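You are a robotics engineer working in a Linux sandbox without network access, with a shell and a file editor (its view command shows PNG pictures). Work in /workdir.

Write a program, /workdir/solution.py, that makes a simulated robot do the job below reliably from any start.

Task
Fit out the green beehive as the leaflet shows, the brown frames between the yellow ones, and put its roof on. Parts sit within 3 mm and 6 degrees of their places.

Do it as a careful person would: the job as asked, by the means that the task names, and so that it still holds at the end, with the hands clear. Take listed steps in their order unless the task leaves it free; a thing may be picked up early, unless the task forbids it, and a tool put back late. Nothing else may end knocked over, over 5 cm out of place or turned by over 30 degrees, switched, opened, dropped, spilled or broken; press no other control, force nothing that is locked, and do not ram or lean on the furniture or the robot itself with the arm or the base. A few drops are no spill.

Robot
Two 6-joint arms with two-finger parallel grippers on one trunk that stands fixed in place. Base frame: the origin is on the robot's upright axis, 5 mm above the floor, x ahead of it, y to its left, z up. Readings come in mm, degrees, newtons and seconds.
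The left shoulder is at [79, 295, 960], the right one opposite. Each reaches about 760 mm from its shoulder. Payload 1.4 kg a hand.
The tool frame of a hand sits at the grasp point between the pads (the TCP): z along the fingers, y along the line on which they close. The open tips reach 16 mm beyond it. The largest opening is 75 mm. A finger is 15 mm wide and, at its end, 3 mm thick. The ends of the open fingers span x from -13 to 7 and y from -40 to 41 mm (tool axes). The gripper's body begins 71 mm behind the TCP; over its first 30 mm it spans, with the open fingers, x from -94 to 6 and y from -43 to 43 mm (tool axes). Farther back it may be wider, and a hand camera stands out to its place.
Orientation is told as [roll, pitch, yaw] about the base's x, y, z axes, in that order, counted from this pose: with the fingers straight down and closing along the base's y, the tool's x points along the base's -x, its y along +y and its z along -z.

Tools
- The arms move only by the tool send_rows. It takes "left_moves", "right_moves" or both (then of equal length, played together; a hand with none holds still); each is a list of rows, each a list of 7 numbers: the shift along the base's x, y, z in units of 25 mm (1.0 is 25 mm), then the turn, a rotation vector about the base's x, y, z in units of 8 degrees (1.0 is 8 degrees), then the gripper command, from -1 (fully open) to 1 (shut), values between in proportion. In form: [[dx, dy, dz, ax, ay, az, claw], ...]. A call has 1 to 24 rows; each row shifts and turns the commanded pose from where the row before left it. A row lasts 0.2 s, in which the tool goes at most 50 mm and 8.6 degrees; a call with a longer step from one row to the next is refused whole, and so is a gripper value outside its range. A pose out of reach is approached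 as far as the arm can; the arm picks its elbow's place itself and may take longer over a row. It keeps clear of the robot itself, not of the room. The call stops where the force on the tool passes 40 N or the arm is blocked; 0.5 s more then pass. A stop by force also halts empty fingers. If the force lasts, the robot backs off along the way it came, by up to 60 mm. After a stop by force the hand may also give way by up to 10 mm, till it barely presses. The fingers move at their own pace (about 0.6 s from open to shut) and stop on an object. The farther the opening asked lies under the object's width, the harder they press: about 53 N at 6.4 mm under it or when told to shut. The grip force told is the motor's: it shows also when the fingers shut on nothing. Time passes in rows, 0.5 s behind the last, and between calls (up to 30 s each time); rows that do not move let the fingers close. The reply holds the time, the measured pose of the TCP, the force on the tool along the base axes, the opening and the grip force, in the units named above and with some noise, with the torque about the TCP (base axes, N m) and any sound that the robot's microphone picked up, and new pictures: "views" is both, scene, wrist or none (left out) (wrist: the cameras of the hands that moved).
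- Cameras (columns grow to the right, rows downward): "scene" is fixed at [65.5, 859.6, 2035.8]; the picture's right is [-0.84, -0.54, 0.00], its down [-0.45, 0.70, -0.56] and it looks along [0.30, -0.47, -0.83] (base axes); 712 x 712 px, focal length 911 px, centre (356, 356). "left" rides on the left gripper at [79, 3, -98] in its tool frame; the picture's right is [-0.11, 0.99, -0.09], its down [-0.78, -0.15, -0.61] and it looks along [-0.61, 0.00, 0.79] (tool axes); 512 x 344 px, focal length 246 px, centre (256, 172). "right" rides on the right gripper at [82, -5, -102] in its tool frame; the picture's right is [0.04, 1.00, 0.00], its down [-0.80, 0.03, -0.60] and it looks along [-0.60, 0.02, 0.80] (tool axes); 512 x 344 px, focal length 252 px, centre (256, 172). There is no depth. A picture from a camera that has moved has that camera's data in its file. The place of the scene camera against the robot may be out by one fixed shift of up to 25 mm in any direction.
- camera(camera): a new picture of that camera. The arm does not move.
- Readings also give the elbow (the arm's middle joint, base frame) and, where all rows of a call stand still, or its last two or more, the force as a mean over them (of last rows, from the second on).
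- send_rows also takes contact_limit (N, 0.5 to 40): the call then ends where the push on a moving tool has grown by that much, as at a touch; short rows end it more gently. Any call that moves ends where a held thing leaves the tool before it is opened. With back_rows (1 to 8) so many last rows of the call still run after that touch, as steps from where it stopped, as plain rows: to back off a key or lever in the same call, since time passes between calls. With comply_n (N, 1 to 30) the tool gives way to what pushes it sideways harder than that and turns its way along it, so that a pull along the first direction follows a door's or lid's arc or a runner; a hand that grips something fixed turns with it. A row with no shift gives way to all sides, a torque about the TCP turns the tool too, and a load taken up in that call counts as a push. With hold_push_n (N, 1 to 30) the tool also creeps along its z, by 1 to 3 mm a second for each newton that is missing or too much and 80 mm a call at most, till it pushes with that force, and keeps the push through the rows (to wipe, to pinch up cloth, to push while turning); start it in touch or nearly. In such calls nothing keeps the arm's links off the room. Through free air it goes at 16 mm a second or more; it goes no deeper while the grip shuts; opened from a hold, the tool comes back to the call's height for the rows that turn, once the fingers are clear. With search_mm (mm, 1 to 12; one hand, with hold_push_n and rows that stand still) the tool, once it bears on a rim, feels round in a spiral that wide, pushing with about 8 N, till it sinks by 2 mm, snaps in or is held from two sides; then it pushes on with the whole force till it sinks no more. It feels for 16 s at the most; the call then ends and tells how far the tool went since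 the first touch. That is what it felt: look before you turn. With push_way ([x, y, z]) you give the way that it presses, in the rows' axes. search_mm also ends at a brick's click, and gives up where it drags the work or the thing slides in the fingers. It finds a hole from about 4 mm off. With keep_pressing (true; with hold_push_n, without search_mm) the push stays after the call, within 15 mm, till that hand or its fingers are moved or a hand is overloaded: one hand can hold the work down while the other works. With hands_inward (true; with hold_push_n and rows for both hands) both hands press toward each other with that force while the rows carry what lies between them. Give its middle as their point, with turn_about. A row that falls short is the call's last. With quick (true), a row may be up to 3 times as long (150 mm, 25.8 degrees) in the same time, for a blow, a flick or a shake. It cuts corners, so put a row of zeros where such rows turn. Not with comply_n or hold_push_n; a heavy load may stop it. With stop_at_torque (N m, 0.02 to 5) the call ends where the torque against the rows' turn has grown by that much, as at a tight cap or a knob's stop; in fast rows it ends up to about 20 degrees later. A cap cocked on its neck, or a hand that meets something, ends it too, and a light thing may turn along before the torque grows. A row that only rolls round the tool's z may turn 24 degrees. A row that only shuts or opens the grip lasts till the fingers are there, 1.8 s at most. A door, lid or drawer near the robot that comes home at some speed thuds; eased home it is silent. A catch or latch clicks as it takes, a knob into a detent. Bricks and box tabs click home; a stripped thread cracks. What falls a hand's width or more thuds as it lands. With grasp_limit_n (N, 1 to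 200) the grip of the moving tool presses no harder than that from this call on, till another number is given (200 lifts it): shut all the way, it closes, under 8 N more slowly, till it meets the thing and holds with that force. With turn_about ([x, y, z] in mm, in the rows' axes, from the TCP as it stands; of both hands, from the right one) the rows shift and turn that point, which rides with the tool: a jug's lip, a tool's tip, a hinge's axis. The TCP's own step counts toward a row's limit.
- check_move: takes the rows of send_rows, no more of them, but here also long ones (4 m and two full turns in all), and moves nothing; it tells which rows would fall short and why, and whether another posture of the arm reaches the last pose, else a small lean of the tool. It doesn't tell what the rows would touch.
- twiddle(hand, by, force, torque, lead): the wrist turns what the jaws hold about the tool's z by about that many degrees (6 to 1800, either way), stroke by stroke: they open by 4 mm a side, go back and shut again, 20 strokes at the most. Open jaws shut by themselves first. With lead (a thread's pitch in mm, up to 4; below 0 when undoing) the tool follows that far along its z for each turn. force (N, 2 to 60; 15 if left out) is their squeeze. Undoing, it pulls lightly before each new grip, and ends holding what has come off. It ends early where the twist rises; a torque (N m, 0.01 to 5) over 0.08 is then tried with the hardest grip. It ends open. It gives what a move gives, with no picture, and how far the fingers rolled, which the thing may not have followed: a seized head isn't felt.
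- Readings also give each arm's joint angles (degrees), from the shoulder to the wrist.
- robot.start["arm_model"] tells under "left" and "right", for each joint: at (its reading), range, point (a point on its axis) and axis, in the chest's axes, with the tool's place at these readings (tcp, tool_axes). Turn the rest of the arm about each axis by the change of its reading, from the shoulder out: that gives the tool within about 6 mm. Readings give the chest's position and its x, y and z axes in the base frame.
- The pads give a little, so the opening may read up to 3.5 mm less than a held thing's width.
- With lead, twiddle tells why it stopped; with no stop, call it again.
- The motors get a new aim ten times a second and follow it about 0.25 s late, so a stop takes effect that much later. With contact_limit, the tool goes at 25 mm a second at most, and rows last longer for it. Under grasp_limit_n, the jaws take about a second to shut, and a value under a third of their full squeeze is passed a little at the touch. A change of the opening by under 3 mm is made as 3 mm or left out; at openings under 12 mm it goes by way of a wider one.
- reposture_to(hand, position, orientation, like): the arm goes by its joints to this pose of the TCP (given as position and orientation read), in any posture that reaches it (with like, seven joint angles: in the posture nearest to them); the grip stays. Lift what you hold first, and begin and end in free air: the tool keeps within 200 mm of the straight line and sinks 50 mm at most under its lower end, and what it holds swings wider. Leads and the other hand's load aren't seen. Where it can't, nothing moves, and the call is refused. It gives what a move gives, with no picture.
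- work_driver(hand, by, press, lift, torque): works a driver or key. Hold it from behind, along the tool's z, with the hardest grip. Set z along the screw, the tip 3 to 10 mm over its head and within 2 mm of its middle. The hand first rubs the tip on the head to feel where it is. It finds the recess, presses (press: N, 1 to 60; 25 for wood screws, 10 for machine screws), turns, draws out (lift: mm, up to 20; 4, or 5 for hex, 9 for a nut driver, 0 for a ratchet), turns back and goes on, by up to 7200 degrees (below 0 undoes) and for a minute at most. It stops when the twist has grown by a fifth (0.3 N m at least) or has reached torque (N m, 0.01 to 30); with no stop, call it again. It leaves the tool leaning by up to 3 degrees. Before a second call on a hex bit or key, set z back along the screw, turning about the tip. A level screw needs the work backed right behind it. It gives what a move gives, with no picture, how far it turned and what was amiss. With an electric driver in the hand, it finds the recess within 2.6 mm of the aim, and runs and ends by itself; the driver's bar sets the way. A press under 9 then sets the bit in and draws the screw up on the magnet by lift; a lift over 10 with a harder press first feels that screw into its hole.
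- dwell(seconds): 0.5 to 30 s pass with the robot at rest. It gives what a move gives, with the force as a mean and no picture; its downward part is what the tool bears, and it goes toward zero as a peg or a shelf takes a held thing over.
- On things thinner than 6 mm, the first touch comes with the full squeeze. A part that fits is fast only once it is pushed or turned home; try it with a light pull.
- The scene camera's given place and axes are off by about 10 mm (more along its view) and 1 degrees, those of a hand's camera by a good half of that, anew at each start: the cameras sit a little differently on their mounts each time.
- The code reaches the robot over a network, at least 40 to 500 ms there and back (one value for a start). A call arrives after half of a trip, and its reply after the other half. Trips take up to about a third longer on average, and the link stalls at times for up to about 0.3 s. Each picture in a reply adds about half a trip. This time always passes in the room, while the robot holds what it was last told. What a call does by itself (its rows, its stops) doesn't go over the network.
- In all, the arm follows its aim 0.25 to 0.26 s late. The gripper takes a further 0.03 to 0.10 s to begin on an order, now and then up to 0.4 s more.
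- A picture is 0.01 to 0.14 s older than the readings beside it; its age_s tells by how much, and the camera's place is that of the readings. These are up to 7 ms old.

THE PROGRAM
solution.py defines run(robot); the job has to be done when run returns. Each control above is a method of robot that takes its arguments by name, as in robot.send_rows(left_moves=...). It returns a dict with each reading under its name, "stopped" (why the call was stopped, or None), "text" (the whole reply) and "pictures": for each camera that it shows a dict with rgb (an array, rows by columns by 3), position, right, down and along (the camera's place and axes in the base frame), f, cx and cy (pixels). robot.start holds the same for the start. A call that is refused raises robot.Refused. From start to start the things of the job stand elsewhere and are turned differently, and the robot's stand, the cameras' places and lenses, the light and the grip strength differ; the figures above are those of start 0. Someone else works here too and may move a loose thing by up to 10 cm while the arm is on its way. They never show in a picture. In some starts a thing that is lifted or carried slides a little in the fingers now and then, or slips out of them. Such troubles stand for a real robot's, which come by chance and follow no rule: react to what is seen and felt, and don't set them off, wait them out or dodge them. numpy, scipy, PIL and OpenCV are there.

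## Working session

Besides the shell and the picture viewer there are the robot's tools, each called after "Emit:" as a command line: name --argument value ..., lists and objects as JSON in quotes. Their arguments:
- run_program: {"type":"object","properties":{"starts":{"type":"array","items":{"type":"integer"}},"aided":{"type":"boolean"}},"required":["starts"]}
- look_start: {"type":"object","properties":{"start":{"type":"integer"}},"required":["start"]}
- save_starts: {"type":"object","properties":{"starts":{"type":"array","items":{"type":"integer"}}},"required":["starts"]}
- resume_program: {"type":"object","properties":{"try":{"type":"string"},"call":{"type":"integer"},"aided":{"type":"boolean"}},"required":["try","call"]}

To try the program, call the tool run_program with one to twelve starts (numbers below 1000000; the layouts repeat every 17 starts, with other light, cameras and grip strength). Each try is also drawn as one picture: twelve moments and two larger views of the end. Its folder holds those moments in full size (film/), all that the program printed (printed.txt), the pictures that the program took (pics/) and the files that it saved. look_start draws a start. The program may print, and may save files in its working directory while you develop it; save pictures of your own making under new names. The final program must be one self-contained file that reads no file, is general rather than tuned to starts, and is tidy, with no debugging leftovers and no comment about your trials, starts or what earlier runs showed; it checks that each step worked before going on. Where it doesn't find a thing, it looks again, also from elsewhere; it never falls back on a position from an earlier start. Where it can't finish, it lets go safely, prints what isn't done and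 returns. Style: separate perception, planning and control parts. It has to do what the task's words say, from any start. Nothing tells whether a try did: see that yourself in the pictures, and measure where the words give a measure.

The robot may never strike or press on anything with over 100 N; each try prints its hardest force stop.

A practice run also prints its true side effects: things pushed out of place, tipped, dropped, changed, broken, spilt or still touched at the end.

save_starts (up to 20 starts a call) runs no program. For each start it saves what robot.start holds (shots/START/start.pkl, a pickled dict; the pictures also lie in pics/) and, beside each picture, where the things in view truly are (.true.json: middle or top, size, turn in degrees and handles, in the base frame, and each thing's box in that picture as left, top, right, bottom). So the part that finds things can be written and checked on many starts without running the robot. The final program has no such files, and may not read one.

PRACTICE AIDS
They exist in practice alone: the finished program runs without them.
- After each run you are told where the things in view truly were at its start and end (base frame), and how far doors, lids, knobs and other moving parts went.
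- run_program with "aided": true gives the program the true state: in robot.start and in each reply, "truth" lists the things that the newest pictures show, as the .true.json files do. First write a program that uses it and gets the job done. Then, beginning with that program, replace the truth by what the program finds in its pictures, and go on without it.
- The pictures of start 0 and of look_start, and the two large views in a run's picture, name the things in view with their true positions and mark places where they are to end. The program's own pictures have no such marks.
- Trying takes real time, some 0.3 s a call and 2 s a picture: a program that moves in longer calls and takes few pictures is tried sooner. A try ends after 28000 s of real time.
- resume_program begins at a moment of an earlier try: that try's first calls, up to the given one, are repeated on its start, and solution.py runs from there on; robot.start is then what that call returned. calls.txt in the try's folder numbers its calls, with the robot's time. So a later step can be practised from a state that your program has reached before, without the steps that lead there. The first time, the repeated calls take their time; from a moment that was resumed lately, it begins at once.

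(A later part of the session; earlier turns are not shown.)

```bash
cd /workdir && sed -n 330,600p src/d_vision.py
```

```text
            slopes = matches.slopes(seen) @ to_camera[:3, :3]
            slopes = np.c_[slopes, np.cross(arms, slopes), (slopes * outline.points).sum(1)]
            weighted = slopes.T * weights / blur ** 2
            # The edge points of one thing err together by this much, however many they are.
            common = (0.15 + 0.2 * length(to_camera[:3, 3]) / picture.focal) \
                / np.r_[1, 1, 1, [thing.shape.radius] * 3, thing.shape.radius / 2]
            weighted = links[thing].T @ np.linalg.solve(np.eye(7) + weighted @ slopes * common ** 2, weighted)
            information += weighted @ slopes @ links[thing]
            push += weighted @ misses
        gain = np.linalg.solve(np.eye(len(before)) + belief.cov @ information, belief.cov)
        belief.mean = before + gain @ (push + information @ (belief.mean - before))
        return gain


WORK_AREA = np.array([[200.0, -620], [860, 680]])
UPRIGHT = np.eye(4)[None]


def around(point, reach):
    return point[:2] + np.array([[-reach], [reach]])


class Finder:
    """Looks in some pictures for a thing, with all that rests in it, where the belief does not have it."""

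    CELL = 5.0

    def __init__(self, tracker, thing, pictures):
        self.world, self.tracker, self.thing = tracker.world, tracker, thing
        start = self.world.save()
        thing.put(np.eye(4), np.zeros(6))
        self.group = {member: member.pose for member in self.world.family(thing)}
        self.world.restore(start)
        self.scene = [(other, other.pose) for other in self.world.known() if other not in self.group]
        self.cameras = {}
        for picture in pictures:
            with self.world.at(picture.postures):
                self.cameras[picture] = picture.pose
        self.world.restore(start)

    def find(self, area=WORK_AREA, rests=UPRIGHT, beacon=None, spots=None):
        """Puts the thing where the pictures show it and returns True, or changes nothing.

        `rests` are the ways in which it may lie on the table. It is sought at `spots`, or else where the
        colour of `beacon` shows, which is the thing itself or the one in its middle.
        """
        fits = []
        for guess, views in self._guesses(area, rests, beacon or self.thing, spots):
            about = placed(carry(guess, self.thing.shape.core[None] * self.thing.scale)[0])
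            fits += [self._fit(pose, views) for pose in (guess, about @ turned(2, np.pi) @ inverse(about) @ guess)]
            if max(support.share for support, _ in fits) > 0.72:
                break
        fits = [fit for fit in fits if fit[0].share > 0.58 and fit[0].found > 15]
        if fits:
            self.world.restore(max(fits, key=lambda fit: fit[0].merit)[1])
        return bool(fits)

    def _fit(self, guess, views):
        """The support that a guess finds, and the belief that would follow from it."""
        world, thing, start = self.world, self.thing, self.world.save()
        for _ in range(2):
            world.restore(start)
            thing.put(guess, np.array([1, 1, 0, 0, 0, 0]) * (2 + thing.shape.radius / 20) + (0, 0, 0, 0, 0, 6))
            support = total(total(self.tracker.absorb(picture, list(self.group)).values()) for picture in views)
            guess, fitted = thing.pose, world.save()
            if not 0.45 < support.share < 0.72:
                break
        if self._fill(guess, views) < 0.3 or self._cuts_into_others(guess):
            support = Support()
        world.restore(start)
        return support, fitted

    def _fill(self, pose, views):
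        """From 0 to 1: how well the colours within the outline are those of the thing."""
        thing, votes = self.thing, [0]
        points = carry(pose, grid(*np.linspace(*thing.shape.bounds, 9)[1:-1].T) * thing.scale)
        for picture in views:
            camera = self.cameras[picture]
            seen = points[picture.shows(carry(inverse(camera), points))]
            rays = unit(seen - camera[:3, 3])
            far, behind, _ = cast_rays(camera[:3, 3], rays, self.scene)
            near, surfaces, _ = cast_rays(camera[:3, 3], rays, [(member, pose @ place)
                                                                for member, place in self.group.items()])
            votes += list(picture.rather(picture.looks_at(seen, camera), surfaces, behind)[near < far - 1])
        return np.mean(votes)

    def _cuts_into_others(self, pose):
        return any(overlap(self.thing, pose, other, place) > 3 for other, place in self.scene)

    def _guesses(self, area, rests, beacon, spots):
        """Likely poses, the better ones sooner, each with the pictures that show it well."""
        ranked = [spots or self._spots(beacon, rest @ self.group[beacon], area) for rest in rests]
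        for first in range(0, 12, 3):
            guesses = [self._best_pose(spot, rest) for rest, spots in zip(rests, ranked)
                       for spot in spots[first:first + 3]]
            for score, pose, views in sorted(guesses, key=lambda guess: -guess[0])[:3]:
                if score > 0.1:
                    yield pose, views

    def _spots(self, thing, pose, area):
        """Places where the colour of the thing's first solid shows at that solid's height."""
        shape, surface = thing.shape, 2 * thing.shape.material[0]
        corners = carry(pose, grid(*zip(shape.low[0], shape.high[0])) * thing.scale)
        xs, ys = (np.arange(low, high, self.CELL) for low, high in area.T)
        points = grid(xs, ys, [corners[:, 2].max()])
        votes, counts = np.zeros(len(points)), np.full(len(points), 0.5)
        for picture, camera in self.cameras.items():
            index = np.flatnonzero(picture.shows(carry(inverse(camera), points)))
            ways = points[index] - camera[:3, 3]
            depths, behind, _ = cast_rays(camera[:3, 3], unit(ways), self.scene)
            looks, open_to_view = picture.looks_at(points[index], camera), depths > length(ways) - 3
            own = np.maximum(picture.likeness(looks, surface), 0.5 * picture.likeness(looks, surface + 1))
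            votes[index] += open_to_view * own / (own + 2 * picture.likeness(looks, behind) + 0.1)
            counts[index] += open_to_view
        size = np.sqrt(np.ptp(corners[:, :2], axis=0).prod())
        inner, outer = (np.divide(*(cv2.GaussianBlur(sums.reshape(len(xs), -1), (0, 0), blur / self.CELL).ravel()
                                    for sums in (votes, counts))) for blur in (size / 3, size))
        heat, spots = inner - outer, []
        while len(spots) < 12 and heat.max() > 0.02:
            spots.append(points[heat.argmax()])
            heat[length(points - spots[-1]) < 0.5 * size + 15] = 0
        return spots

    def _best_views(self, spot):
        """Four pictures that show the spot large, and from different sides."""
        pictures, cameras = list(self.cameras), np.array(list(self.cameras.values()))
        round_it = spot + grid((-1, 0, 1), (-1, 0, 1), [0]) * self.thing.shape.radius / 2
        ways = cameras[:, :3, 3] - spot
        worth = np.array([picture.sees(round_it, camera, self.scene).mean() ** 2 * picture.focal
                          for picture, camera in self.cameras.items()]) / length(ways) * (0.5 + unit(ways)[:, 2])
        views = []
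        while len(views) < 4 and worth.max() > 0:
            views.append(pictures[worth.argmax()])
            worth *= np.minimum(length(unit(ways) - unit(ways)[worth.argmax()]) / 0.7, 1)
        return views

    def _best_pose(self, spot, rest):
        """Tries all headings and a grid of shifts round the spot."""
        shape, views = self.thing.shape, self._best_views(spot)
        step = 2 + shape.radius / 18
        shifts = grid(range(-5, 6), range(-5, 6), [0]) * step
        rest = placed(carry(rest, shape.core[None] * self.thing.scale)[0] * (-1, -1, 0)) @ rest
        symmetric = (shape.kind == POST).all() and abs(rest[2, 2]) > 0.9
        best = 0, None, views
        for heading in np.arange(0, 1 if symmetric else 360, 15) * DEG:
            pose = placed(spot * (1, 1, 0)) @ turned(2, heading) @ rest
            members = [(member, pose @ place) for member, place in self.group.items()]
            found, expected = np.zeros(len(shifts)), 6
            for picture in views[:3]:
                camera = self.cameras[picture]
                width = np.clip(0.8 * step * picture.focal / length(spot - camera[:3, 3]), 2.5, 7)
                for member, place in members:
                    outline = Outline(picture, camera, member, place, members + self.scene, width, 2 * width)
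                    if len(outline.points):
                        seen = carry(inverse(camera), carry(place, outline.points * member.scale) + shifts[:, None])
                        found += rough_scores(outline, picture.pixels(seen), width)
                        expected += outline.weights.sum()
            if found.max() / expected > best[0]:
                best = found.max() / expected, placed(shifts[found.argmax()]) @ pose, views
        return best


class Inventory:
    """Finds the whole kit as it is laid out before the job."""

    ORDER = ('hive', 'crown board', 'feeder', 'rack', 'roof', 'landing board', 'feed bung', 'cell plug',
             'entrance slide', 'vent slide', 'holder', 'float')
    HANGING = (0.6, 1.5, 0.5, 0.2, 0.4, 0.6)

    def __init__(self, tracker):
        self.world, self.tracker = tracker.world, tracker
        self.first_doubt = self.world.belief.cov.copy()

    def missing(self):
        return [name for name in self.ORDER if not self.world[name].known]

    def complete(self, pictures):
        searches = {'rack': self._find_rack, 'entrance slide': self._find_slide, 'vent slide': self._find_slide,
                    'holder': self._find_holder}
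        for name in self.missing():
            found = searches.get(name, Finder.find)(Finder(self.tracker, self.world[name], pictures))
            if found and name in ('hive', 'rack'):
                self._refit(pictures)
        self._refit(pictures)

    def _refit(self, pictures):
        """Searching reads the same pictures many times, so the belief is built anew from one reading."""
        self.world.belief.cov = self.first_doubt.copy()
        for thing in self.world.known():
            if thing.parent is self.world['rack']:
                thing.put(thing.parent.pose @ thing.anchor, self.HANGING, thing.parent, thing.middle_pose)
            else:
                thing.loosen((2, 2, 0.7, 1, 1, 2) if 'slide' in thing.name else (5, 5, 0, 0, 0, 2))
        for picture in pictures:
            self.tracker.absorb(picture)

    def _find_rack(self, finder):
        rack, frames, excluder = finder.thing, self.world.named('any frame'), self.world['excluder']
        rack.put(np.eye(4), np.zeros(6))
        for part, place in zip(frames + [excluder], [(-76, 0, 20), (-38, 0, 20), (38, 0, 20), (76, 0, 20), (0, 0, 9)]):
            part.put(placed(np.multiply(place, part.scale)), self.HANGING, rack)
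        rack.anchor = None
        if not Finder(self.tracker, rack, finder.cameras).find(beacon=excluder):
            return False
        frames.sort(key=lambda frame: self._yellowness(frame, finder.cameras))
        for frame, name in zip(frames, ['brood frame'] * 2 + ['honey frame'] * 2):
            frame.name = name
        return True

    def _yellowness(self, frame, cameras):
        points = carry(frame.pose, grid((-3, 3), range(-50, 51, 10), [106]) * frame.scale)
        scene, votes = [(thing, thing.pose) for thing in self.world.known()], [0]
        yellow, brown = 2 * MATERIAL_INDEX['yellow'], 2 * MATERIAL_INDEX['brown']
        for picture, camera in cameras.items():
            looks = picture.looks_at(points[picture.sees(points, camera, scene)], camera)
            votes += list(picture.rather(looks, yellow, brown) - picture.rather(looks, brown, yellow))
        return np.mean(votes)

    def _slides(self):
        return [thing for thing in self.world.known() if 'slide' in thing.name]

    def _find_slide(self, finder):
        """The slides stand near each other on the holder's base, in its slot or beside it."""
        raised = placed([6 * Z])
        return any(finder.find(around(slide.middle, 90), raised) for slide in self._slides()) \
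            or finder.find(rests=raised)

    def _find_holder(self, finder):
        slides = self._slides()
        if not slides or not finder.find(spots=[np.mean([slide.middle for slide in slides], 0) * (1, 1, 0.3)]):
            return False
        for slide in slides:
            slide.put(slide.pose, (1, 1, 0.7, 1, 1, 2), finder.thing)
        return True


class Eyes:
    """Takes pictures and keeps the belief up to date with them."""

    def __init__(self, robot, world):
        self.robot, self.world, self.tracker = robot, world, Tracker(world)
        told = world.base.pose @ read_camera(robot.start['pictures']['scene'])
        world.scene_camera.put(told, (14, 14, 18, 0.8, 0.8, 0.8), world.base)

    def shoot(self, camera):
        postures = {hand: arm.posture for hand, arm in self.world.arms.items()}
        return {**self.robot.camera(camera=camera)['pictures'][camera], 'camera': camera, 'postures': postures}

    def develop(self, shot):
        arm = self.world.arms.get(shot['camera'])
        picture = Picture(shot, arm or self.world.scene_camera, arm.camera_mount if arm else np.eye(4), shot['postures'])
        with self.world.at(picture.postures):
            picture.hide_robot(self.world)
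            picture.learn_table_colour()
        return picture

    def look(self, camera):
        """Returns the Support of each thing in view, and counts how often in a row a thing was not there."""
        supports = self.tracker.absorb(self.develop(self.shoot(camera)))
        for thing, support in supports.items():
            if support.expected > 20 and not 0.42 < support.share < 0.55:
                thing.misses = thing.misses + 1 if support.share < 0.5 else 0
        return supports
```

```bash
cd /workdir && cat src/e_planning.py
```

```text
# ======================================================================================================
# Planning: room to move
# ======================================================================================================

LINK_BALL_COUNT = sum(len(balls) for balls in LINK_BALLS.values())
UPPER_ARM_COUNT = len(LINK_BALLS[1])
OUTWARD = np.array([[np.cos(angle), np.sin(angle), -0.45] for angle in np.arange(-40, 61, 20) * DEG])


class Room:
    """Tells how near an arm, with what it holds, comes to anything else.

    `poses` overrides where things are (None: nowhere). `load` is the held thing and its pose in the tool.
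    In transit the other arm counts too, and the height over the table counts only in part, which keeps
    the way above things that somebody may have moved.
    """

    FAR = 40.0

    def __init__(self, world, arm, gap, load=None, poses=None, in_transit=False):
        self.arm, self.gap = arm, gap
        poses = {**{thing: thing.pose for thing in world.known()}, **(poses or {})}
        self.things = [(thing, inverse(pose)) for thing, pose in poses.items()
                       if pose is not None and not (load and thing is load[0])]
        self.load = carry(load[1], load[0].skin) if load else None
        self.trunk = carry(world.base.pose, TRUNK)
        self.shoulder = carry(arm.foot.pose, np.outer((-60, -25, 5), Z))
        other = world.other(arm)
        self.other = other.balls(other.posture.joints, other.posture.gap) if in_transit else None
        self.height_share = 0.25 if in_transit else 1
        # What stands behind the kit is unknown, so a leaning fence keeps the arm over the kit.
        self.fence = (np.vstack([world.table, (450, 600), (450, -600)]) @ OUTWARD[:, :2].T).max(0) + 70

    def from_things(self, points, radii):
        gaps = np.minimum(points[..., 2] * self.height_share, (self.fence - points @ OUTWARD.T).min(-1))
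        gaps = np.minimum(gaps, outside(np.abs(points - self.trunk.mean(0)) - np.ptp(self.trunk, axis=0) / 2))
        gaps = np.minimum(gaps, self.FAR + radii)
        for thing, back in self.things:
            shape, local = thing.shape, carry(back, points) / thing.scale
            near = (np.abs(local - shape.middle) - (shape.bounds[1] - shape.middle)).max(-1) * thing.scale < gaps
            gaps[near] = np.minimum(gaps[near], shape.distance(local[near]) * thing.scale)
        return gaps - radii

    def clearance(self, joints):
        """The least distance for each row of joint angles; bulky parts count as a little bigger."""
        middles, radii = self.arm.balls(joints, self.gap)
        bulky = radii > 13
        gaps = self.from_things(middles[:, UPPER_ARM_COUNT:], (radii + 4 * bulky)[UPPER_ARM_COUNT:]).min(1)
        hand = bulky & (np.arange(len(radii)) >= LINK_BALL_COUNT) | (np.arange(len(radii)) == LINK_BALL_COUNT)
        spots, sizes = middles[:, hand], radii[hand]
        if self.load is not None:
            load = carry(self.arm.frames(joints)[:, 6], self.load)
            gaps = np.minimum(gaps, self.from_things(load, 0).min(1))
            spots, sizes = np.concatenate([spots, load[:, ::4]], 1), np.r_[sizes, np.zeros(len(self.load[::4]))]
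        own = np.concatenate([middles[:, :UPPER_ARM_COUNT], np.tile(self.shoulder, (len(joints), 1, 1))], 1)
        gaps = np.minimum(gaps, ball_gaps(spots, sizes, own, np.full(own.shape[1], 50)))
        if self.other is not None:
            spots = np.concatenate([spots, middles[:, :LINK_BALL_COUNT]], 1)
            gaps = np.minimum(gaps, ball_gaps(spots, np.r_[sizes, radii[:LINK_BALL_COUNT]], *self.other))
        return gaps


def ball_gaps(middles, radii, other_middles, other_radii):
    squares = (middles ** 2).sum(-1)[..., None] + (other_middles ** 2).sum(-1)[..., None, :] \
        - 2 * middles @ other_middles.swapaxes(-1, -2)
    return (np.sqrt(np.abs(squares)) - radii[:, None] - other_radii).min((-1, -2))


def find_path(room, start, goal, random, margin=24.0):
    """Corners of a way through joint space that keeps the margin, except close to its ends; or None."""
    levers = np.array([550, 550, 400, 260, 200, 140])
    at_ends = np.minimum(room.clearance(np.array([start, goal])), margin) - 2

    def free_part(first, last):
        steps = np.linspace(first, last, int(length((last - first) * levers) / 20) + 2)
        needed = (at_ends + 0.12 * length((steps[:, None] - [start, goal]) * levers)).min(1)
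        return steps[np.logical_and.accumulate(room.clearance(steps) >= np.minimum(needed, margin))]

    def joins(first, last):
        steps = free_part(first, last)
        return len(steps) > 0 and np.allclose(steps[-1], last)

    def nearest(tree, joints):
        return min(tree, key=lambda branch: length((branch[-1] - joints) * levers))

    def shortened(corners):
        last = next((i for i in range(len(corners) - 1, 1, -1) if joins(corners[0], corners[i])), 1)
        return corners if len(corners) == 1 else [corners[0]] + shortened(corners[last:])

    if joins(start, goal):
        return [start, goal]
    trees = [[start]], [[goal]]
    for attempt in range(300):
        spread = min(0.06 + 0.008 * attempt, 0.6)
        target = start + (goal - start) * random.random() + spread * (random.normal(size=6) - (0, 0.7, 0.7, 0, 0, 0))
        target = np.clip(target, JOINT_LOW + 4 * DEG, JOINT_HIGH - 4 * DEG)
        side = attempt % 2
        branch = nearest(trees[side], target)
        steps = free_part(branch[-1], target)
        if len(steps) > 1:
            trees[side].append(branch + [steps[-1]])
            halves = [trees[side][-1], nearest(trees[1 - side], steps[-1])]
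            if joins(steps[-1], halves[1][-1]):
                return shortened(halves[side] + halves[1 - side][::-1])
    return None


# ======================================================================================================
# Planning: the leaflet's steps
# ======================================================================================================

@dataclass
class Seat:
    """Where a part belongs on its host, and the straight way in."""
    part: str
    host: str
    place: tuple
    gates: tuple  # at these distances before its place, the part enters a narrow opening
    way_out: tuple = (0, 0, 1)

    def pose(self, world):
        host = world[self.host]
        return host.pose @ placed(np.multiply(self.place, host.scale))

    def pose_for(self, part, world):
        """The seat's pose at the heading that is nearest to the part's."""
        return max(self.pose(world) @ HANDLING[self.part].turns, key=lambda pose: pose[:3, 0] @ part.pose[:3, 0])

    def holds(self, part, world):
        """Whether the part sits in this seat, well within what the task allows."""
        miss = inverse(self.pose_for(part, world)) @ part.pose
        middle = part.shape.middle * part.scale
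        turn = twist_of(miss)[3:] * (1, 1, HANDLING[self.part].headings < 3)
        return length(carry(miss, middle[None])[0] - middle) < 2.6 and length(turn) < 5 * DEG

    def exit(self, world):
        """From its place to where the part is clear of its host."""
        host = world[self.host]
        return host.pose[:3, :3] @ self.way_out * (self.gates[0] * host.scale + 16)


SEATS = [
    Seat('landing board', 'hive', (ENTRANCE_X, FRONT - 26, 8), (32.3,), way_out=(0, -1, 0)),
    Seat('entrance slide', 'hive', (ENTRANCE_X, FRONT - 2.7, 21), (38,)),
    Seat('vent slide', 'hive', (VENT_X, FRONT - 2.7, 21), (38,)),
    Seat('feeder', 'hive', (79.3, 0, 49), (93.5, 23.5, 6.7)),
    Seat('float', 'feeder', (0, 0, 3), (90, 80.7)),
    Seat('excluder', 'hive', (40.3, 0, 15.5), (127, 103.5, 23.5, 6.7)),
    Seat('brood frame', 'hive', (-21.9, 0, 26.8), (115.7, 23.5, 6.7)),
    Seat('brood frame', 'hive', (-56, 0, 26.8), (115.7, 23.5, 6.7)),
    Seat('honey frame', 'hive', (12.2, 0, 26.8), (115.7, 23.5, 6.7)),
    Seat('honey frame', 'hive', (-90, 0, 26.8), (115.7, 23.5, 6.7)),
    Seat('crown board', 'hive', (0, 0, 135), (7.5,)),
    Seat('feed bung', 'crown board', FEED_HOLE + (-1,), (8,)),
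    Seat('cell plug', 'crown board', CELL_HOLE + (-1,), (8,)),
    Seat('roof', 'hive', (0, 0, 130), (12.5,)),
]


# ======================================================================================================
# Planning: grasps and regrasps
# ======================================================================================================

@dataclass
class Pinch:
    """A place at which the pads can hold a part, the line on which they close, and the width there."""
    point: tuple
    across: np.ndarray
    width: float
    cost: float = 0.0


@dataclass
class Handling:
    """How a part can be held, at how many headings it is alike, its newtons, and whether it stands safely."""
    pinches: list
    headings: int
    weight: float
    stands: bool = True

    @property
    def turns(self):
        return turned(2, np.arange(self.headings) * 2 * np.pi / self.headings)


def bar_pinches(top, width):
    return [Pinch((0, y, top - 4.5), X, width, abs(y) / 25) for y in (0, -22, 22, -45, 45)] \
        + [Pinch((0, y, top - 6.8), Z, 13.6, 6) for y in (-58, 58)]


SLIDE_PINCHES = [Pinch((0, -14, 52), X, 13.4), Pinch((0, 0, 51), X, 40, 1.5), Pinch((0, 0, 12), X, 40, 1.5),
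                 Pinch((0, 0, 9), Y, 4.1, 0.5), Pinch((0, -10, 53), Y, 23.9, 0.5)]
HANDLING = {
    'landing board': Handling([Pinch((0, -21, 17.5), X, 29.2), Pinch((0, -21.2, 16), Y, 9.6, 1)], 1, 0.2),
    'entrance slide': Handling(SLIDE_PINCHES, 1, 0.15, stands=False),
    'vent slide': Handling(SLIDE_PINCHES, 1, 0.15, stands=False),
    'feeder': Handling([Pinch((22.2, y, 72), X, 2, abs(y) / 30) for y in (-15, 0, 15)], 2, 0.5),
    'float': Handling([Pinch((0, 0, 67), turned(2, angle * DEG)[:3, 0], 11.8) for angle in range(0, 180, 15)], 2, 0.15),
    'excluder': Handling(bar_pinches(117, 12.3), 2, 0.4, stands=False),
    'brood frame': Handling(bar_pinches(106, 18), 2, 0.5, stands=False),
    'honey frame': Handling(bar_pinches(106, 18), 2, 0.5, stands=False),
    'crown board': Handling([Pinch((0, 0, 19.5), X, 43.5), Pinch((0, 0, 19.5), Y, 15.3)], 1, 1),
    'feed bung': Handling([Pinch((0, 0, 19), X, 39.3)], 24, 0.15),
    'cell plug': Handling([Pinch((0, 0, 19), X, 30.5)], 24, 0.1),
    'roof': Handling([Pinch((x, 0, 52.5), Y, 16, x / 10) for x in (0, 15)], 2, 2),
}


@dataclass
class Grip:
    """A hand at a part: the tool's pose in the part's frame, and the width between the pads."""
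    arm: ArmModel
    tool: np.ndarray
    width: float
    cost: float = 0.0

    def balls(self):
        """The open hand in the part's frame, with room to spare."""
        balls = gripper_balls(self.width + 12, self.arm.camera_mount[:3, 3])
        return carry(self.tool, balls[:, :3]), 1.4 * balls[:, 3]


@dataclass
class Move:
    """Take the part with `grip` and bring it to `pose`: into its seat, onto the table, or to the taker."""
    part: Thing
    grip: Grip
    pose: np.ndarray
    cost: float
    seat: Seat = None
    taker: Grip = None


def all_grips(arm, part):
    grips = []
    for pinch in HANDLING[part.name].pinches:
        for across in (pinch.across, -pinch.across):
            down = -Z if abs(across[2]) < 0.5 else Y
            upright = placed(np.multiply(pinch.point, part.scale), np.c_[np.cross(across, down), across, down])
            grips += [Grip(arm, tool, pinch.width * part.scale, pinch.cost)
                      for tool in upright @ turned(1, np.arange(-180, 180, 4) * DEG) @ placed(-PAD_MIDDLE)]
    balls = {width: gripper_balls(width + 6, arm.camera_mount[:3, 3]) for width in {grip.width for grip in grips}}
    return [grip for grip in grips if (part.shape.distance(carry(grip.tool, balls[grip.width][:, :3]) / part.scale)
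                                       * part.scale > balls[grip.width][:, 3]).all()]


def backed_off(tools, distance=45, rising=1.0):
    """Where open fingers are after they have left a part backward and upward, along their pads."""
    up = Z - tools[..., :3, 1] * tools[..., 2:3, 1]
    return placed(distance * unit(rising * up - 0.8 * tools[..., :3, 2])) @ tools


def posture_cost(joints):
    room = joint_room(joints) / DEG
    return np.where(room > 3, np.maximum(0, 16 - room) ** 2 / 50, np.inf)


def cost_of(option):
    return option.cost


def varied(grips, spacing, count):
    """The cheapest grips of each arm, without those that are much like a cheaper one."""
    chosen = {grip.arm: [] for grip in grips}
    for grip in sorted(grips, key=cost_of):
        if len(chosen[grip.arm]) < count and all(np.abs((other.tool - grip.tool) / (1, 1, 1, 50)).max() > spacing
                                                 for other in chosen[grip.arm]):
            chosen[grip.arm].append(grip)
    return sum(chosen.values(), [])


class Planner:
    """Chooses the hand and the grip for a part, and a regrasp where no one grip will do."""

    REGRASP_COST = 5.0
    SET_DOWN = 30 * Z

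    def __init__(self, world):
        self.world = world
        self.random = np.random.default_rng(0)

    def next_move(self, parts, seat):
        """The best Move toward the seat for one of the parts, or None."""
        givers = {part: self._givers(part) for part in parts}
        moves = [move for part in parts for move in self._into_seat(givers[part], part, seat)]
        if min(map(cost_of, moves), default=np.inf) > self.REGRASP_COST + 4:
            part = min(parts, key=lambda part: min(map(cost_of, givers[part]), default=np.inf))
            grips = [grip for arm in self.world.arms.values() for grip in all_grips(arm, part)]
            givers, last = varied(givers[part], 0.15, 40), self._into_seat(grips, part, seat)
            moves += self._regrasps(part, givers, last)
            moves = moves or self._regrasps(part, givers, self._regrasps(part, varied(grips, 0.4, 90), last))
        return min(moves, key=cost_of, default=None)

    def lift(self, part):
        """The way up that frees a part from what it rests in."""
        low = carry(part.pose, part.skin)[:, 2].min()
        tops = [carry(host.pose, host.corners)[:, 2].max() for host in self.world.known()
                if part in self.world.family(host)[1:]]
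        return Z * max(max(tops, default=0) - low + 16, 40)

    def opening(self, grip, part):
        """The gap at which the fingers have the most room, beside the part and beside its neighbours."""
        joints = grip.arm.joints_for(np.array([backed_off(part.pose @ grip.tool, way) for way in (0, 12, 30)]))
        gaps = np.minimum(grip.width + np.array([5, 8, 12, 16, 22]), FULL_GAP)
        return max(gaps, key=lambda gap: min((gap - grip.width) / 2, 1 + np.nanmin(
            Room(self.world, grip.arm, gap, poses={part: None}).clearance(joints), initial=Room.FAR)))

    def _rate(self, grips, part, pose, way_out):
        """For each grip: the cost of moving the part between `pose` and `way_out`, and its best heading."""
        turns = HANDLING[part.name].turns
        tools = pose @ turns[:, None] @ np.array([grip.tool for grip in grips])
        costs = np.full(tools.shape[:2], np.inf)
        for arm, width in {(grip.arm, grip.width) for grip in grips}:
            some = np.array([grip.arm is arm and grip.width == width for grip in grips])
            costs[:, some] = self._rate_tools(arm, width, tools[:, some].reshape(-1, 4, 4), part,
                                              way_out).reshape(len(turns), -1)
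        return [(grip, grip.cost + cost, turn) for grip, cost, turn in zip(grips, costs.min(0), turns[costs.argmin(0)])
                if np.isfinite(cost)]

    def _rate_tools(self, arm, width, tools, part, way_out):
        shares = np.linspace(0, 1, 2 + int(length(way_out) / 45))
        joints = arm.joints_for(np.concatenate([placed(shares[:, None, None] * way_out) @ tools, [backed_off(tools)]]))
        costs = posture_cost(joints).max(0)
        some = np.isfinite(costs)
        if some.any():
            room = Room(self.world, arm, width + 3, poses={part: None})
            gaps = room.clearance(joints[:, some].reshape(-1, 6)).reshape(len(joints), -1)
            costs[some] += np.where(gaps.min(0) > -0.3, np.maximum(0, 6 - gaps.min(0)) ** 2 / 8, np.inf) \
                + np.maximum(0, 15 - gaps[-2:].min(0)) / 8
        looking_down = -(tools @ arm.camera_mount)[:, 2, 2]
        return costs + 2 * (0.8 - np.minimum(looking_down, 0.8)) ** 2

    def _givers(self, part):
        """The grips with which the part can be taken from where it is."""
        if isinstance(part.parent, ArmModel):
            return [Grip(part.parent, inverse(part.local_pose), part.parent.posture.gap + 1)]
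        grips = [grip for arm in self.world.arms.values() for grip in all_grips(arm, part)]
        return [replace(grip, tool=turn @ grip.tool, cost=cost)
                for grip, cost, turn in self._rate(grips, part, part.pose, self.lift(part))]

    def _into_seat(self, grips, part, seat):
        pose = seat.pose(self.world)
        return [Move(part, grip, pose @ turn, cost, seat)
                for grip, cost, turn in grips and self._rate(grips, part, pose, seat.exit(self.world))]

    def _regrasps(self, part, givers, next_moves):
        """Moves of the givers after which one of the next moves can begin."""
        handling, moves = HANDLING[part.name], []
        takers = varied([replace(move.grip, cost=move.cost) for move in next_moves], 0.15, 3 + 36 // handling.headings)
        takers = [replace(grip, tool=turn @ grip.tool) for grip in takers for turn in handling.turns]
        if givers and takers:
            moves = self._by_table(part, givers, takers) if handling.stands else []
            moves = moves or [move for arm in self.world.arms.values() for move in self._by_hand(
                part, [grip for grip in givers if grip.arm is arm], [grip for grip in takers if grip.arm is not arm])]
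        return moves

    @staticmethod
    def _reach(grips, poses):
        """The cost of the arm's posture for each pose of a part (rows) and each grip (columns)."""
        return np.transpose([grip.cost + posture_cost(grip.arm.joints_for(poses @ grip.tool)) for grip in grips])

    def free_places(self, part):
        """Upright poses on the table that are clear of everything else, and how cramped each is."""
        world = self.world
        spots = grid(*(np.arange(low, high, 30) for low, high in WORK_AREA.T), [0])
        poses = placed(spots)[:, None] @ turned(2, np.arange(0, 360, 20) * DEG)
        poses = self.random.permutation(poses.reshape(-1, 4, 4))
        outline = grid(*np.linspace(*part.shape.bounds[:, :2], 7).T, [3]) * part.scale
        sides = unit(np.roll(world.table, -1, 0) - world.table) @ [[0, -1], [1, 0]]
        overhang = (carry(poses, part.corners)[..., :2] @ sides.T - (world.table * sides).sum(1)).max((1, 2))
        poses, overhang = poses[overhang < 0.3 * part.shape.radius], overhang[overhang < 0.3 * part.shape.radius]
        gaps = np.full(len(poses), 60.0)
        for thing in set(world.known()) - {part}:
            local = carry(inverse(thing.middle_pose) @ poses, outline)
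            gaps = np.minimum(gaps, outside(np.abs(local) - np.ptp(thing.corners, axis=0) / 2).min(1))
        return poses[gaps > 18][:2500], ((60 - gaps) / 30 + np.maximum(overhang, 0) / 20)[gaps > 18][:2500]

    def _by_table(self, part, givers, takers):
        """Regrasps for which the part is set down."""
        poses, cramped = self.free_places(part)
        rough, moves = cramped + sum(self._reach(grips, poses).min(1) for grips in (givers, takers)), []
        for tried, i in enumerate(np.argsort(rough)[:min(60, np.isfinite(rough).sum())]):
            taking = [cost for _, cost, _ in self._rate(takers, part, poses[i], self.SET_DOWN)]
            moves += [Move(part, grip, poses[i] @ turn, cost + min(taking) + cramped[i] + self.REGRASP_COST)
                      for grip, cost, turn in taking and self._rate(givers, part, poses[i], self.SET_DOWN)]
            if moves and tried > 8:
                break
        return moves

    def _by_hand(self, part, givers, takers):
        """Hand-overs in the free air between the arms."""
        if not givers or not takers:
            return []
        draws = self.random.normal(size=(1500, 6)) * (35, 50, 30, 0.7, 0.7, 0) + (360, 0, 280, 0, 0, 0)
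        poses = moved(draws) @ turned(2, self.random.uniform(0, 2 * np.pi, len(draws))) @ placed(-part.shape.middle)
        taking, moves = self._reach(takers, poses) + length(draws[:, 3:])[:, None], []
        hands = [taker.balls() for taker in takers]
        for giver, giving in zip(givers, self._reach(givers, poses).T):
            apart = np.array([ball_gaps(*giver.balls(), *hand) for hand in hands])
            costs = giving[:, None] + taking + np.where(apart > 2, np.maximum(0, 15 - apart) / 3, np.inf)
            for i in np.argsort(costs.min(1))[:5]:
                taker = takers[costs[i].argmin()]
                if np.isfinite(costs[i].min()) and self._can_meet(part, poses[i], (giver, taker)):
                    moves.append(Move(part, giver, poses[i], costs[i].min() + self.REGRASP_COST, taker=taker))
                    break
        return moves

    def _can_meet(self, part, pose, grips):
        arms = []
        for grip in grips:
            joints = grip.arm.joints_for(np.array([backed_off(pose @ grip.tool, way, 0) for way in (0, 70)]))
            room = Room(self.world, grip.arm, grip.width + 12, (part, inverse(grip.tool)))
            if joint_room(joints).min() < 5 * DEG or room.clearance(joints).min() < 25:
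                return False
            arms.append(grip.arm.balls(joints[0], grip.width + 12))
        return all(ball_gaps(middles[:LINK_BALL_COUNT], radii[:LINK_BALL_COUNT], *other) > 25
                   for (middles, radii), other in (arms, arms[::-1]))
```

```bash
cd /workdir && cat src/g_control.py src/h_job.py; cat dev/tr.py dev/log.py dev/ed.py
```

```text
# ======================================================================================================
# Control
# ======================================================================================================

ROW_UNITS = np.array([25.0] * 3 + [8 * DEG] * 3)
MOST_ROWS = 24
NO_FORCE = np.zeros(3)


class Setback(Exception):
    """Something did not go as planned, so the step has to be looked at anew."""


class Servo:
    """Learns where the soft, rubbing joints of an arm come to rest against their command."""

    STIFFNESS = np.array([80, 80, 80, 10, 10, 10]) * 1e3  # N mm for a radian
    SCATTER = np.array([0.12, 0.2, 0.2, 0.2, 0.18, 0.18]) * DEG

    def __init__(self):
        self.belief = Belief()
        self.lag = self.belief.add(np.full(6, 0.12 * DEG), np.array([0.27, 0.8, 0.65, 0.65, 0.45, 0.4]) * DEG)
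        self.sag = self.belief.add(np.full(6, 0.15 * DEG), np.array([-0.05, 0.35, -0.25, 0.1, 0.05, 0]) * DEG)
        self.weight = self.belief.add([0])
        self.load_middle = np.zeros(3)

    def bear(self, weight, middle=(0, 0, 0)):
        self.belief.fade(self.weight, 0, (0.7 * weight) ** 2)
        self.belief.mean[self.weight], self.load_middle = weight, np.asarray(middle, float)

    def _yielding(self, joints, force):
        """How far a force on the load turns each joint."""
        frames = link_frames(joints)
        spot = carry(frames[6], self.load_middle[None])[0]
        return joint_twists(frames) @ np.r_[force, np.cross(spot, force)] / self.STIFFNESS

    def _slopes(self, joints, ways):
        return np.c_[-np.diag(ways), np.eye(6), self._yielding(joints, -Z)]

    def aim(self, joints, ways, push=NO_FORCE):
        """The command that brings the joints, turning in these ways, to these angles with this push."""
        return joints - self._slopes(joints, ways) @ self.belief.mean + self._yielding(joints, push)

    def learn(self, before, joints, aim, ways):
        """Takes in where a move through free air has ended."""
        belief = self.belief
        belief.fade(self.sag, 1, np.eye(6) * min(length(joints - before), 1) * (0.06 * DEG) ** 2)
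        went = (np.abs(joints - before) > DEG) & (ways != 0)
        slopes = self._slopes(joints, ways)[went]
        belief.observe(slopes, (joints - aim)[went] - slopes @ belief.mean, self.SCATTER[went], gate=30)


def paced(corners):
    """One set of joint angles for each row along a way, slow near its corners."""
    rows = []
    for first, last in zip(corners, corners[1:]):
        tools = link_frames(np.linspace(first, last, 9))[:, 6]
        steps = twist_of(inverse(tools[:-1]) @ tools[1:])
        count = 8 * max(length(steps[:, :3]).max() / 28, length(steps[:, 3:]).max() / (5 * DEG))
        shares = np.linspace(0, 1, 3 + int(max(count, np.abs(last - first).max() / (6 * DEG))))[1:, None]
        rows += list(first + (last - first) * shares ** 2 * (3 - 2 * shares))
    return np.array(rows)


class Hand:
    """Moves one arm and its gripper, and keeps the world's postures up to date."""

    def __init__(self, robot, world, arm):
        self.robot, self.world, self.arm, self.name = robot, world, arm, arm.hand
        self.servo = Servo()
        self.command, self.claw = read_tool(robot.start, self.name), -1.0
        arm.take_posture(Posture(read_joints(robot.start, self.name), FULL_GAP))
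        arm.trust_reading()
        arm.camera_mount = inverse(placed(SHOULDERS[self.name]) @ self.command) \
            @ read_camera(robot.start['pictures'][self.name])

    @property
    def joints(self):
        return self.arm.posture.joints

    @property
    def gap(self):
        return self.arm.posture.gap

    def _read(self, reply):
        for name, arm in self.world.arms.items():
            joints = read_joints(reply, name)
            play = np.clip(arm.posture.play - (joints[0] - arm.posture.joints[0]) / arm.PLAY, -1, 1)
            arm.take_posture(Posture(joints, reply[name + '_finger_gap'], play))

    def _rows(self, aims):
        poses = [self.command]
        for pose in link_frames(np.clip(aims, JOINT_LOW - 4 * DEG * (np.arange(6) == 2), JOINT_HIGH))[:, 6]:
            step = twist_of(inverse(poses[-1]) @ pose) / ROW_UNITS
            poses += list(between(poses[-1], pose, 2 + int(max(length(step[:3]) / 1.9, length(step[3:]))))[1:])
        poses = np.array(poses)
        turns = Rotation.from_matrix(poses[1:, :3, :3] @ poses[:-1, :3, :3].swapaxes(1, 2)).as_rotvec()
        steps = np.c_[np.diff(poses[:, :3, 3], axis=0), turns] / ROW_UNITS
        return np.c_[steps, np.full(len(steps), self.claw)], poses[1:]

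    def _send(self, aims):
        rows, poses = self._rows(np.vstack([aims, aims[-1]]))
        for some in np.array_split(np.arange(len(rows)), -(-len(rows) // MOST_ROWS)):
            reply = self.robot.send_rows(**{self.name + '_moves': rows[some].tolist()})
            self.command = moved(twist_of(poses[some[-1]]))
            self._read(reply)
            if reply['stopped'] or any('out of reach' in key for key in reply):
                self._start_afresh(reply)
                raise Setback(f"the {self.name} arm was stopped: {reply['stopped'] or 'out of reach'}")

    def _start_afresh(self, reply):
        """After a stop the robot's commanded pose is unknown, so it is set to where the tool is."""
        self.command = read_tool(reply, self.name)
        with suppress(self.robot.Refused):
            self._read(self.robot.reposture_to(hand=self.name, position=reply[self.name + '_position'],
                                               orientation=reply[self.name + '_orientation']))

    def follow(self, path, push=NO_FORCE, urge=0.0):
        """Goes through rows of joint angles. Each joint is led ahead by what its friction takes."""
        if not np.isfinite(path).all():
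            raise Setback(f'the {self.name} arm does not reach')
        before = marks = self.joints
        aims, ways = [], np.zeros(6)
        for joints in path:
            going = np.abs(joints - marks) > 0.5 * Servo.SCATTER
            ways, marks = np.where(going, np.sign(joints - marks), ways), np.where(going, joints, marks)
            aims.append(self.servo.aim(joints, ways, push) + ways * urge)
        self._send(np.array(aims))
        if not push.any():
            self.servo.learn(before, self.joints, aims[-1], ways)

    def glide(self, tool, push=NO_FORCE):
        """Goes straight to a tool pose."""
        step = twist_of(inverse(self.arm.pose) @ tool)
        shares = np.linspace(0, 1, 4 + int(max(length(step[:3]) / 9, length(step[3:]) / (3 * DEG))))[1:, None]
        self.follow(self.arm.joints_for(self.arm.pose @ moved(step * shares ** 2 * (3 - 2 * shares))), push)

    def settle(self, tool, points, slack, loose=NO_FORCE):
        """Nudges the tool till the points that ride on it are within `slack` of where `tool` has them.

        A miss along `loose` counts little. Joints move in jerks, so each nudge moves as few as will do.
        """
        weights, urge = np.eye(3) - 0.75 * np.outer(loose, loose), np.zeros(6)
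        choices = grid(*[(0, 1)] * 6)[1:, None]
        for _ in range(6):
            before, spots = self.joints, carry(self.arm.pose, points)
            misses = (carry(tool, points) - spots) @ weights
            if length(misses).max() < slack:
                return
            twists = joint_twists(self.arm.frames(before))[:, None]
            slopes = ((twists[..., :3] + np.cross(twists[..., 3:], spots)) @ weights).reshape(6, -1).T * choices
            turns = np.linalg.solve(slopes.swapaxes(1, 2) @ slopes + 200 * len(points) * np.eye(6),
                                    slopes.swapaxes(1, 2) @ misses.reshape(-1, 1))
            left = ((slopes @ turns - misses.reshape(-1, 1)) ** 2).sum((1, 2)) \
                + ((slopes * 0.6 * Servo.SCATTER) ** 2).sum((1, 2))
            turn = turns[left.argmin(), :, 0]
            self.follow((before + np.sign(turn) * np.maximum(np.abs(turn), 0.6 * Servo.SCATTER))[None], urge=urge)
            stuck = np.abs(self.joints - before) < 0.3 * np.abs(turn)
            urge = np.where(stuck, urge + 0.5 * Servo.SCATTER, 0)

    def relax(self):
        """Stops pressing on whatever the hand touches."""
        self.follow(self.joints[None])

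    def set_gap(self, gap):
        self.claw = float(np.clip(1 - 2 * gap / FULL_GAP, -1, 1))
        self.follow(np.tile(self.joints, (4, 1)))


class Insertion:
    """Brings a held part straight into its seat, feeling for each narrow opening on the way."""

    def __init__(self, hand, part, seat, watch):
        self.hand, self.part, self.seat, self.watch = hand, part, seat, watch
        self.way_out = unit(seat.exit(hand.world))
        self.random = np.random.default_rng()

    @property
    def goal(self):
        return self.seat.pose_for(self.part, self.hand.world)

    @property
    def left(self):
        """How far each corner of the part has still to go."""
        return (carry(self.part.pose, self.part.corners) - carry(self.goal, self.part.corners)) @ self.way_out

    def tool(self, left):
        return placed(left * self.way_out) @ self.goal @ inverse(self.part.local_pose)

    def run(self):
        for gate in np.multiply(self.seat.gates, self.part.scale):
            if self.left.mean() > gate + 8:
                self._advance(gate + 4, gate + 10, 0)
            if self.left.max() > gate - 2.5:
                self._advance(max(gate - 6, 0), gate - 2.5, 1)
        self._advance(0, 1.5, 1.5)

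    def _advance(self, aim, enough, force):
        start = max(self.left.mean(), aim + 8)
        for attempt in range(4):
            if attempt:
                self.hand.glide(self.tool(start))
                self.watch()
            if force and aim + 4 < enough + 3:
                self.hand.settle(self.tool(start), carry(self.part.local_pose, self.part.corners), 0.9, self.way_out)
            trace('lined up', self)
            self.hand.glide(self.tool(aim), -force * self.way_out)
            for reach in (2, 3.5, 5, None):
                self.watch()
                trace(f'aim {aim:.0f} then {reach}', self)
                if self.left.max() < enough:
                    return
                if reach:
                    self._rub(reach, 2.5)
        raise Setback(f'the {self.part.name} does not go in')

    def _rub(self, reach, force):
        """Circles and twists the part on what stops it, pressing lightly, so that it drops in."""
        time = np.linspace(0, 1, 2 * MOST_ROWS - 2)
        angles, radii = 2 * np.pi * (5 * time + self.random.random()), reach * np.sin(np.pi * time) ** 0.7
        sideways = np.linalg.svd(self.way_out[None])[2][1:]
        twists = np.c_[radii[:, None] * np.c_[np.cos(angles), np.sin(angles)] @ sideways,
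                       np.outer(radii * np.sin(0.6 * angles) * 0.6 * DEG, self.way_out)]
        middle = placed(self.part.middle)
        tools = middle @ moved(twists) @ inverse(middle) @ self.tool(self.left.mean())
        self.hand.follow(self.hand.arm.joints_for(tools), -force * self.way_out)


# ======================================================================================================
# The job
# ======================================================================================================

# Postures of the left arm; those of the right arm are their mirror images.
REST = np.array([45, 0, 100, 78, 0, 0]) * DEG
SURVEY = np.array([(38, 10, 90, 78, 0, 10), (8, 10, 90, 78, 0, -6), (-24, 10, 90, 84, 0, 0), (-42, 26, 66, 80, 6, 0),
                   (-14, 38, 52, 70, -8, -8), (-12, 38, 50, 80, -10, 70), (14, 38, 52, 70, 8, 8),
                   (24, 38, 50, 80, 12, -70), (-14, 38, 50, 80, 12, -60)]) * DEG


def mirrored(joints, arm):
    side = SIDES[arm.hand]
    return joints * (side, 1, 1, 1, side, side)


def trace(*args):
    pass


class Job:
    """Goes through the leaflet's steps."""

    def __init__(self, robot):
        self.world = world = World()
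        self.hands = {arm: Hand(robot, world, arm) for arm in world.arms.values()}
        self.eyes, self.planner = Eyes(robot, world), Planner(world)
        self.seated = {}

    def run(self):
        self.survey()
        for seat in SEATS:
            for _ in range(5):
                try:
                    self.fit(seat)
                    break
                except Setback as setback:
                    print(f'Setback: {setback}.')
        for arm in self.hands:
            self.park(arm)

    # ---- looking

    def survey(self):
        shots = []
        for arm, hand in self.hands.items():
            for index, joints in enumerate(mirrored(SURVEY, arm)):
                if index == 4:
                    arm.camera_mount = find_camera_mount(shots[-4:], arm.camera_mount)
                    hand.set_gap(4)
                hand.follow(paced([hand.joints, joints]))
                shots.append(self.eyes.shoot(arm.hand))
            hand.follow(paced([hand.joints, mirrored(REST, arm)]))
        inventory = Inventory(self.eyes.tracker)
        inventory.complete([self.eyes.develop(shot) for shot in shots + [self.eyes.shoot('scene')]])
        self.world.note_table()
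        trace('survey', inventory.missing())

    def confirm(self, arm, thing):
        """Looks with the arm's camera and makes sure that the thing is where it is believed to be."""
        supports = self.eyes.look(arm.hand)
        if thing.misses:
            raise Setback(f'the {thing.name} is not where it was')

    # ---- moving

    def travel(self, arm, joints):
        load = self.world.held_by(arm)
        room = Room(self.world, arm, arm.posture.gap, load and (load, load.local_pose), in_transit=True)
        corners = np.isfinite(joints).all() and find_path(room, arm.posture.joints, joints, self.planner.random)
        if not corners:
            raise Setback(f'no free way for the {arm.hand} arm')
        self.hands[arm].follow(paced(corners))

    def park(self, arm):
        if length(arm.posture.joints - mirrored(REST, arm)) > 5 * DEG:
            self.travel(arm, mirrored(REST, arm))

    # ---- handling

    def fit(self, seat):
        parts = [part for part in self.world.named(seat.part) if part not in self.seated.values()]
        parts = [part for part in parts if part.parent in self.hands] or parts
        for _ in range(5):
            move = self.planner.next_move(parts, seat)
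            trace('move', move)
            if move is None:
                raise Setback(f'no way to bring the {seat.part} to its place')
            part, arm = move.part, move.grip.arm
            parts = [part]
            self.park(self.world.other(arm))
            if part.parent is not arm:
                self.pick(part, move.grip)
            if move.seat:
                return self.insert(part, move)
            if move.taker:
                self.hand_over(part, move)
            else:
                self.set_down(part, move)

    def take_hold(self, part, grip, rising):
        arm, hand = grip.arm, self.hands[grip.arm]
        gap = self.planner.opening(grip, part)
        pads = PAD_MIDDLE + grid((-8, 8), (-gap / 2, gap / 2), [0])
        hand.set_gap(gap)
        self.travel(arm, arm.joints_for(backed_off(part.pose @ grip.tool, 45 if rising else 70, rising)))
        for distance in (24, 0):
            self.confirm(arm, part)
            tool = backed_off(part.pose @ grip.tool, distance, rising)
            hand.glide(tool)
            hand.settle(tool, pads, 1.5, tool[:3, 2] * bool(distance))
        self.confirm(arm, part)
        trace('before grasp', part, grip)
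        hand.set_gap(0)
        if abs(hand.gap - grip.width + 1.5) > 4:
            hand.set_gap(gap)
            hand.glide(backed_off(arm.pose, 45, rising))
            raise Setback(f'the {part.name} is not between the fingers')
        # The pads bring the part to their middle and turn it parallel to themselves.
        slid = twist_of(inverse(arm.pose) @ part.pose @ grip.tool) * (1, 0, 1, 0, 1, 0)
        part.put(arm.pose @ moved(slid) @ inverse(grip.tool), (1, 0.5, 1, 1, 1.5, 1), arm, arm.pose)
        hand.servo.bear(HANDLING[part.name].weight, carry(part.local_pose, part.shape.core[None])[0])
        hand.grip = grip

    def let_go(self, arm, part, host, rising=1):
        hand = self.hands[arm]
        gap = self.planner.opening(replace(hand.grip, tool=inverse(part.pose) @ arm.pose), part)
        hand.servo.bear(0)
        hand.relax()
        hand.set_gap(gap)
        if part.parent is arm:
            part.put(part.pose, (1, 1, 1.5, 1, 1, 1), host, placed(part.middle))
        hand.glide(backed_off(arm.pose, 45 if rising else 70, rising))

    def watch(self, arm, part, slide=0.3):
        part.loosen(slide * np.array([1, 0.3, 1, 0.5, 1.5, 0.5]), arm.pose)
        self.confirm(arm, part)

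    def pick(self, part, grip):
        arm, lift = grip.arm, self.planner.lift(part)
        self.take_hold(part, grip, 1)
        self.hands[arm].glide(placed(lift) @ arm.pose)
        self.watch(arm, part, 1.5)
        trace('lifted', part, grip)

    def bring(self, part, pose):
        arm = part.parent
        self.travel(arm, arm.joints_for(pose @ inverse(part.local_pose)))
        self.watch(arm, part, 1.5)

    def insert(self, part, move):
        arm, seat, world = part.parent, move.seat, self.world
        self.bring(part, placed(seat.exit(world)) @ move.pose)
        Insertion(self.hands[arm], part, seat, lambda: self.watch(arm, part)).run()
        self.let_go(arm, part, world[seat.host])
        self.confirm(arm, part)
        trace('seated', part, seat, world)
        if not seat.holds(part, world):
            raise Setback(f'the {part.name} does not sit right')
        self.seated[id(seat)] = part

    def set_down(self, part, move):
        arm = part.parent
        self.bring(part, placed(Planner.SET_DOWN) @ move.pose)
        self.hands[arm].glide(move.pose @ inverse(part.local_pose), -1.5 * Z)
        self.let_go(arm, part, None)
        self.confirm(arm, part)

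    def hand_over(self, part, move):
        giver = part.parent
        self.bring(part, move.pose)
        self.take_hold(part, move.taker, 0)
        self.let_go(giver, part, None, 0)
        self.watch(move.taker.arm, part, 1.5)


def run(robot):
    Job(robot).run()

_U = np.array([1, 1, 1, DEG, DEG, DEG])
def _f(v): return '[' + ' '.join(f'{x:.1f}' for x in np.ravel(v)) + ']'
def _miss(part, goal):
    m = placed(part.shape.middle * part.scale); return _f(twist_of(inverse(goal @ m) @ part.pose @ m) / _U)
def trace(what, *a):
    n = len(ROBOT.calls) - 1; tilt = lambda g: f"{g.arm.hand[0]}{np.degrees(np.arctan2(-g.tool[2,0],-g.tool[2,2])):.0f} w{g.width:.0f} {_f(carry(g.tool, PAD_MIDDLE[None]))}"
    if a and isinstance(a[0], Insertion): print(n, '   ', what, _miss(a[0].part, a[0].goal), f'max {a[0].left.max():.1f}', LAST[0])
    elif what == 'move': m = a[0]; print(n, 'MOVE', m and (m.part.name, tilt(m.grip), round(float(m.cost), 1), 'seat' if m.seat else tilt(m.taker) if m.taker else 'table'), 'cpu', round(_time.process_time()))
    elif what in ('before grasp', 'lifted'): print(n, '  ', what, _f(twist_of(inverse(a[1].arm.pose) @ a[0].pose @ a[1].tool) / _U), 'gap', a[1].arm.posture.gap, LAST[0])
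    elif what == 'seated': print(n, '  SEATED', a[0].name, _miss(a[0], a[1].pose_for(a[0], a[2])), LAST[0])
    else: print(n, what, *a)
LAST = ['']
_look = Eyes.look
def _logged_look(self, camera, *a, **k):
    before = pickle.dumps(state_of(self.world)); s = _look(self, camera, *a, **k)
    NOTES.append((len(ROBOT.calls) - 1, camera, before, self.world.belief.mean.copy()))
    LAST[0] = ' '.join(f'{t.name[:5]}:{u.share:.2f}/{u.expected:.0f}' for t, u in s.items() if t.name == 'hive' or isinstance(t.parent, ArmModel) or (u.share < .55 and u.expected > 20))
    return s
Eyes.look = _logged_look
def state_of(W):
    ref = lambda p: None if p is None else p.hand if isinstance(p, ArmModel) else W.things.index(p)
    return dict(mean=W.belief.mean, cov=W.belief.cov, things=[(t.name, ref(t.parent), t.anchor, t.misses) for t in W.things], table=W.table, scene=W.scene_camera.anchor,
                arms={h: (a.posture.joints, a.posture.gap, a.posture.play, a.camera_mount) for h, a in W.arms.items()})
import pickle, time as _time, traceback
class _Logged:
    def __init__(s, robot):
        s.robot, s.start, s.Refused, s.calls = robot, robot.start, robot.Refused, [('start', {}, s.slim(robot.start))]
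    @staticmethod
    def slim(r):
        r = dict(r); r['pictures'] = {c: {k: v for k, v in p.items() if k != 'rgb'} for c, p in (r.get('pictures') or {}).items()}; return r
    def __getattr__(s, name):
        def call(**kw):
            try: r = getattr(s.robot, name)(**kw)
            except s.Refused as e:
                s.calls.append((name, kw, str(e))); print('REFUSED', name, e); raise
            s.calls.append((name, kw, s.slim(r))); return r
        return call
_run = run
NOTES = []
def run(robot):
    global ROBOT
    np.set_printoptions(precision=2, suppress=True, linewidth=170)
    ROBOT = _Logged(robot)
    try: _run(ROBOT)
    except Exception: traceback.print_exc(file=__import__('sys').stdout)
    finally:
        pickle.dump(dict(calls=ROBOT.calls, notes=NOTES), open('log.pkl', 'wb')); print('calls', len(ROBOT.calls), 'cpu', round(_time.process_time()))
import glob
def rep(f,*pairs):
    p=glob.glob(f'/workdir/src/{f}_*.py')[0] if len(f)==1 else f
    s=open(p).read()
    for a,b in zip(pairs[::2],pairs[1::2]):
        assert s.count(a)==1,(s.count(a),a)
        s=s.replace(a,b)
    open(p,'w').write(s)
def span(f,a,b,new):
    p=glob.glob(f'/workdir/src/{f}_*.py')[0] if len(f)==1 else f
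    s=open(p).read(); assert s.count(a)==1,(s.count(a),a)
    i=s.index(a); j=s.index(b,i) if b else len(s)
    open(p,'w').write(s[:i]+new+s[j:])
```

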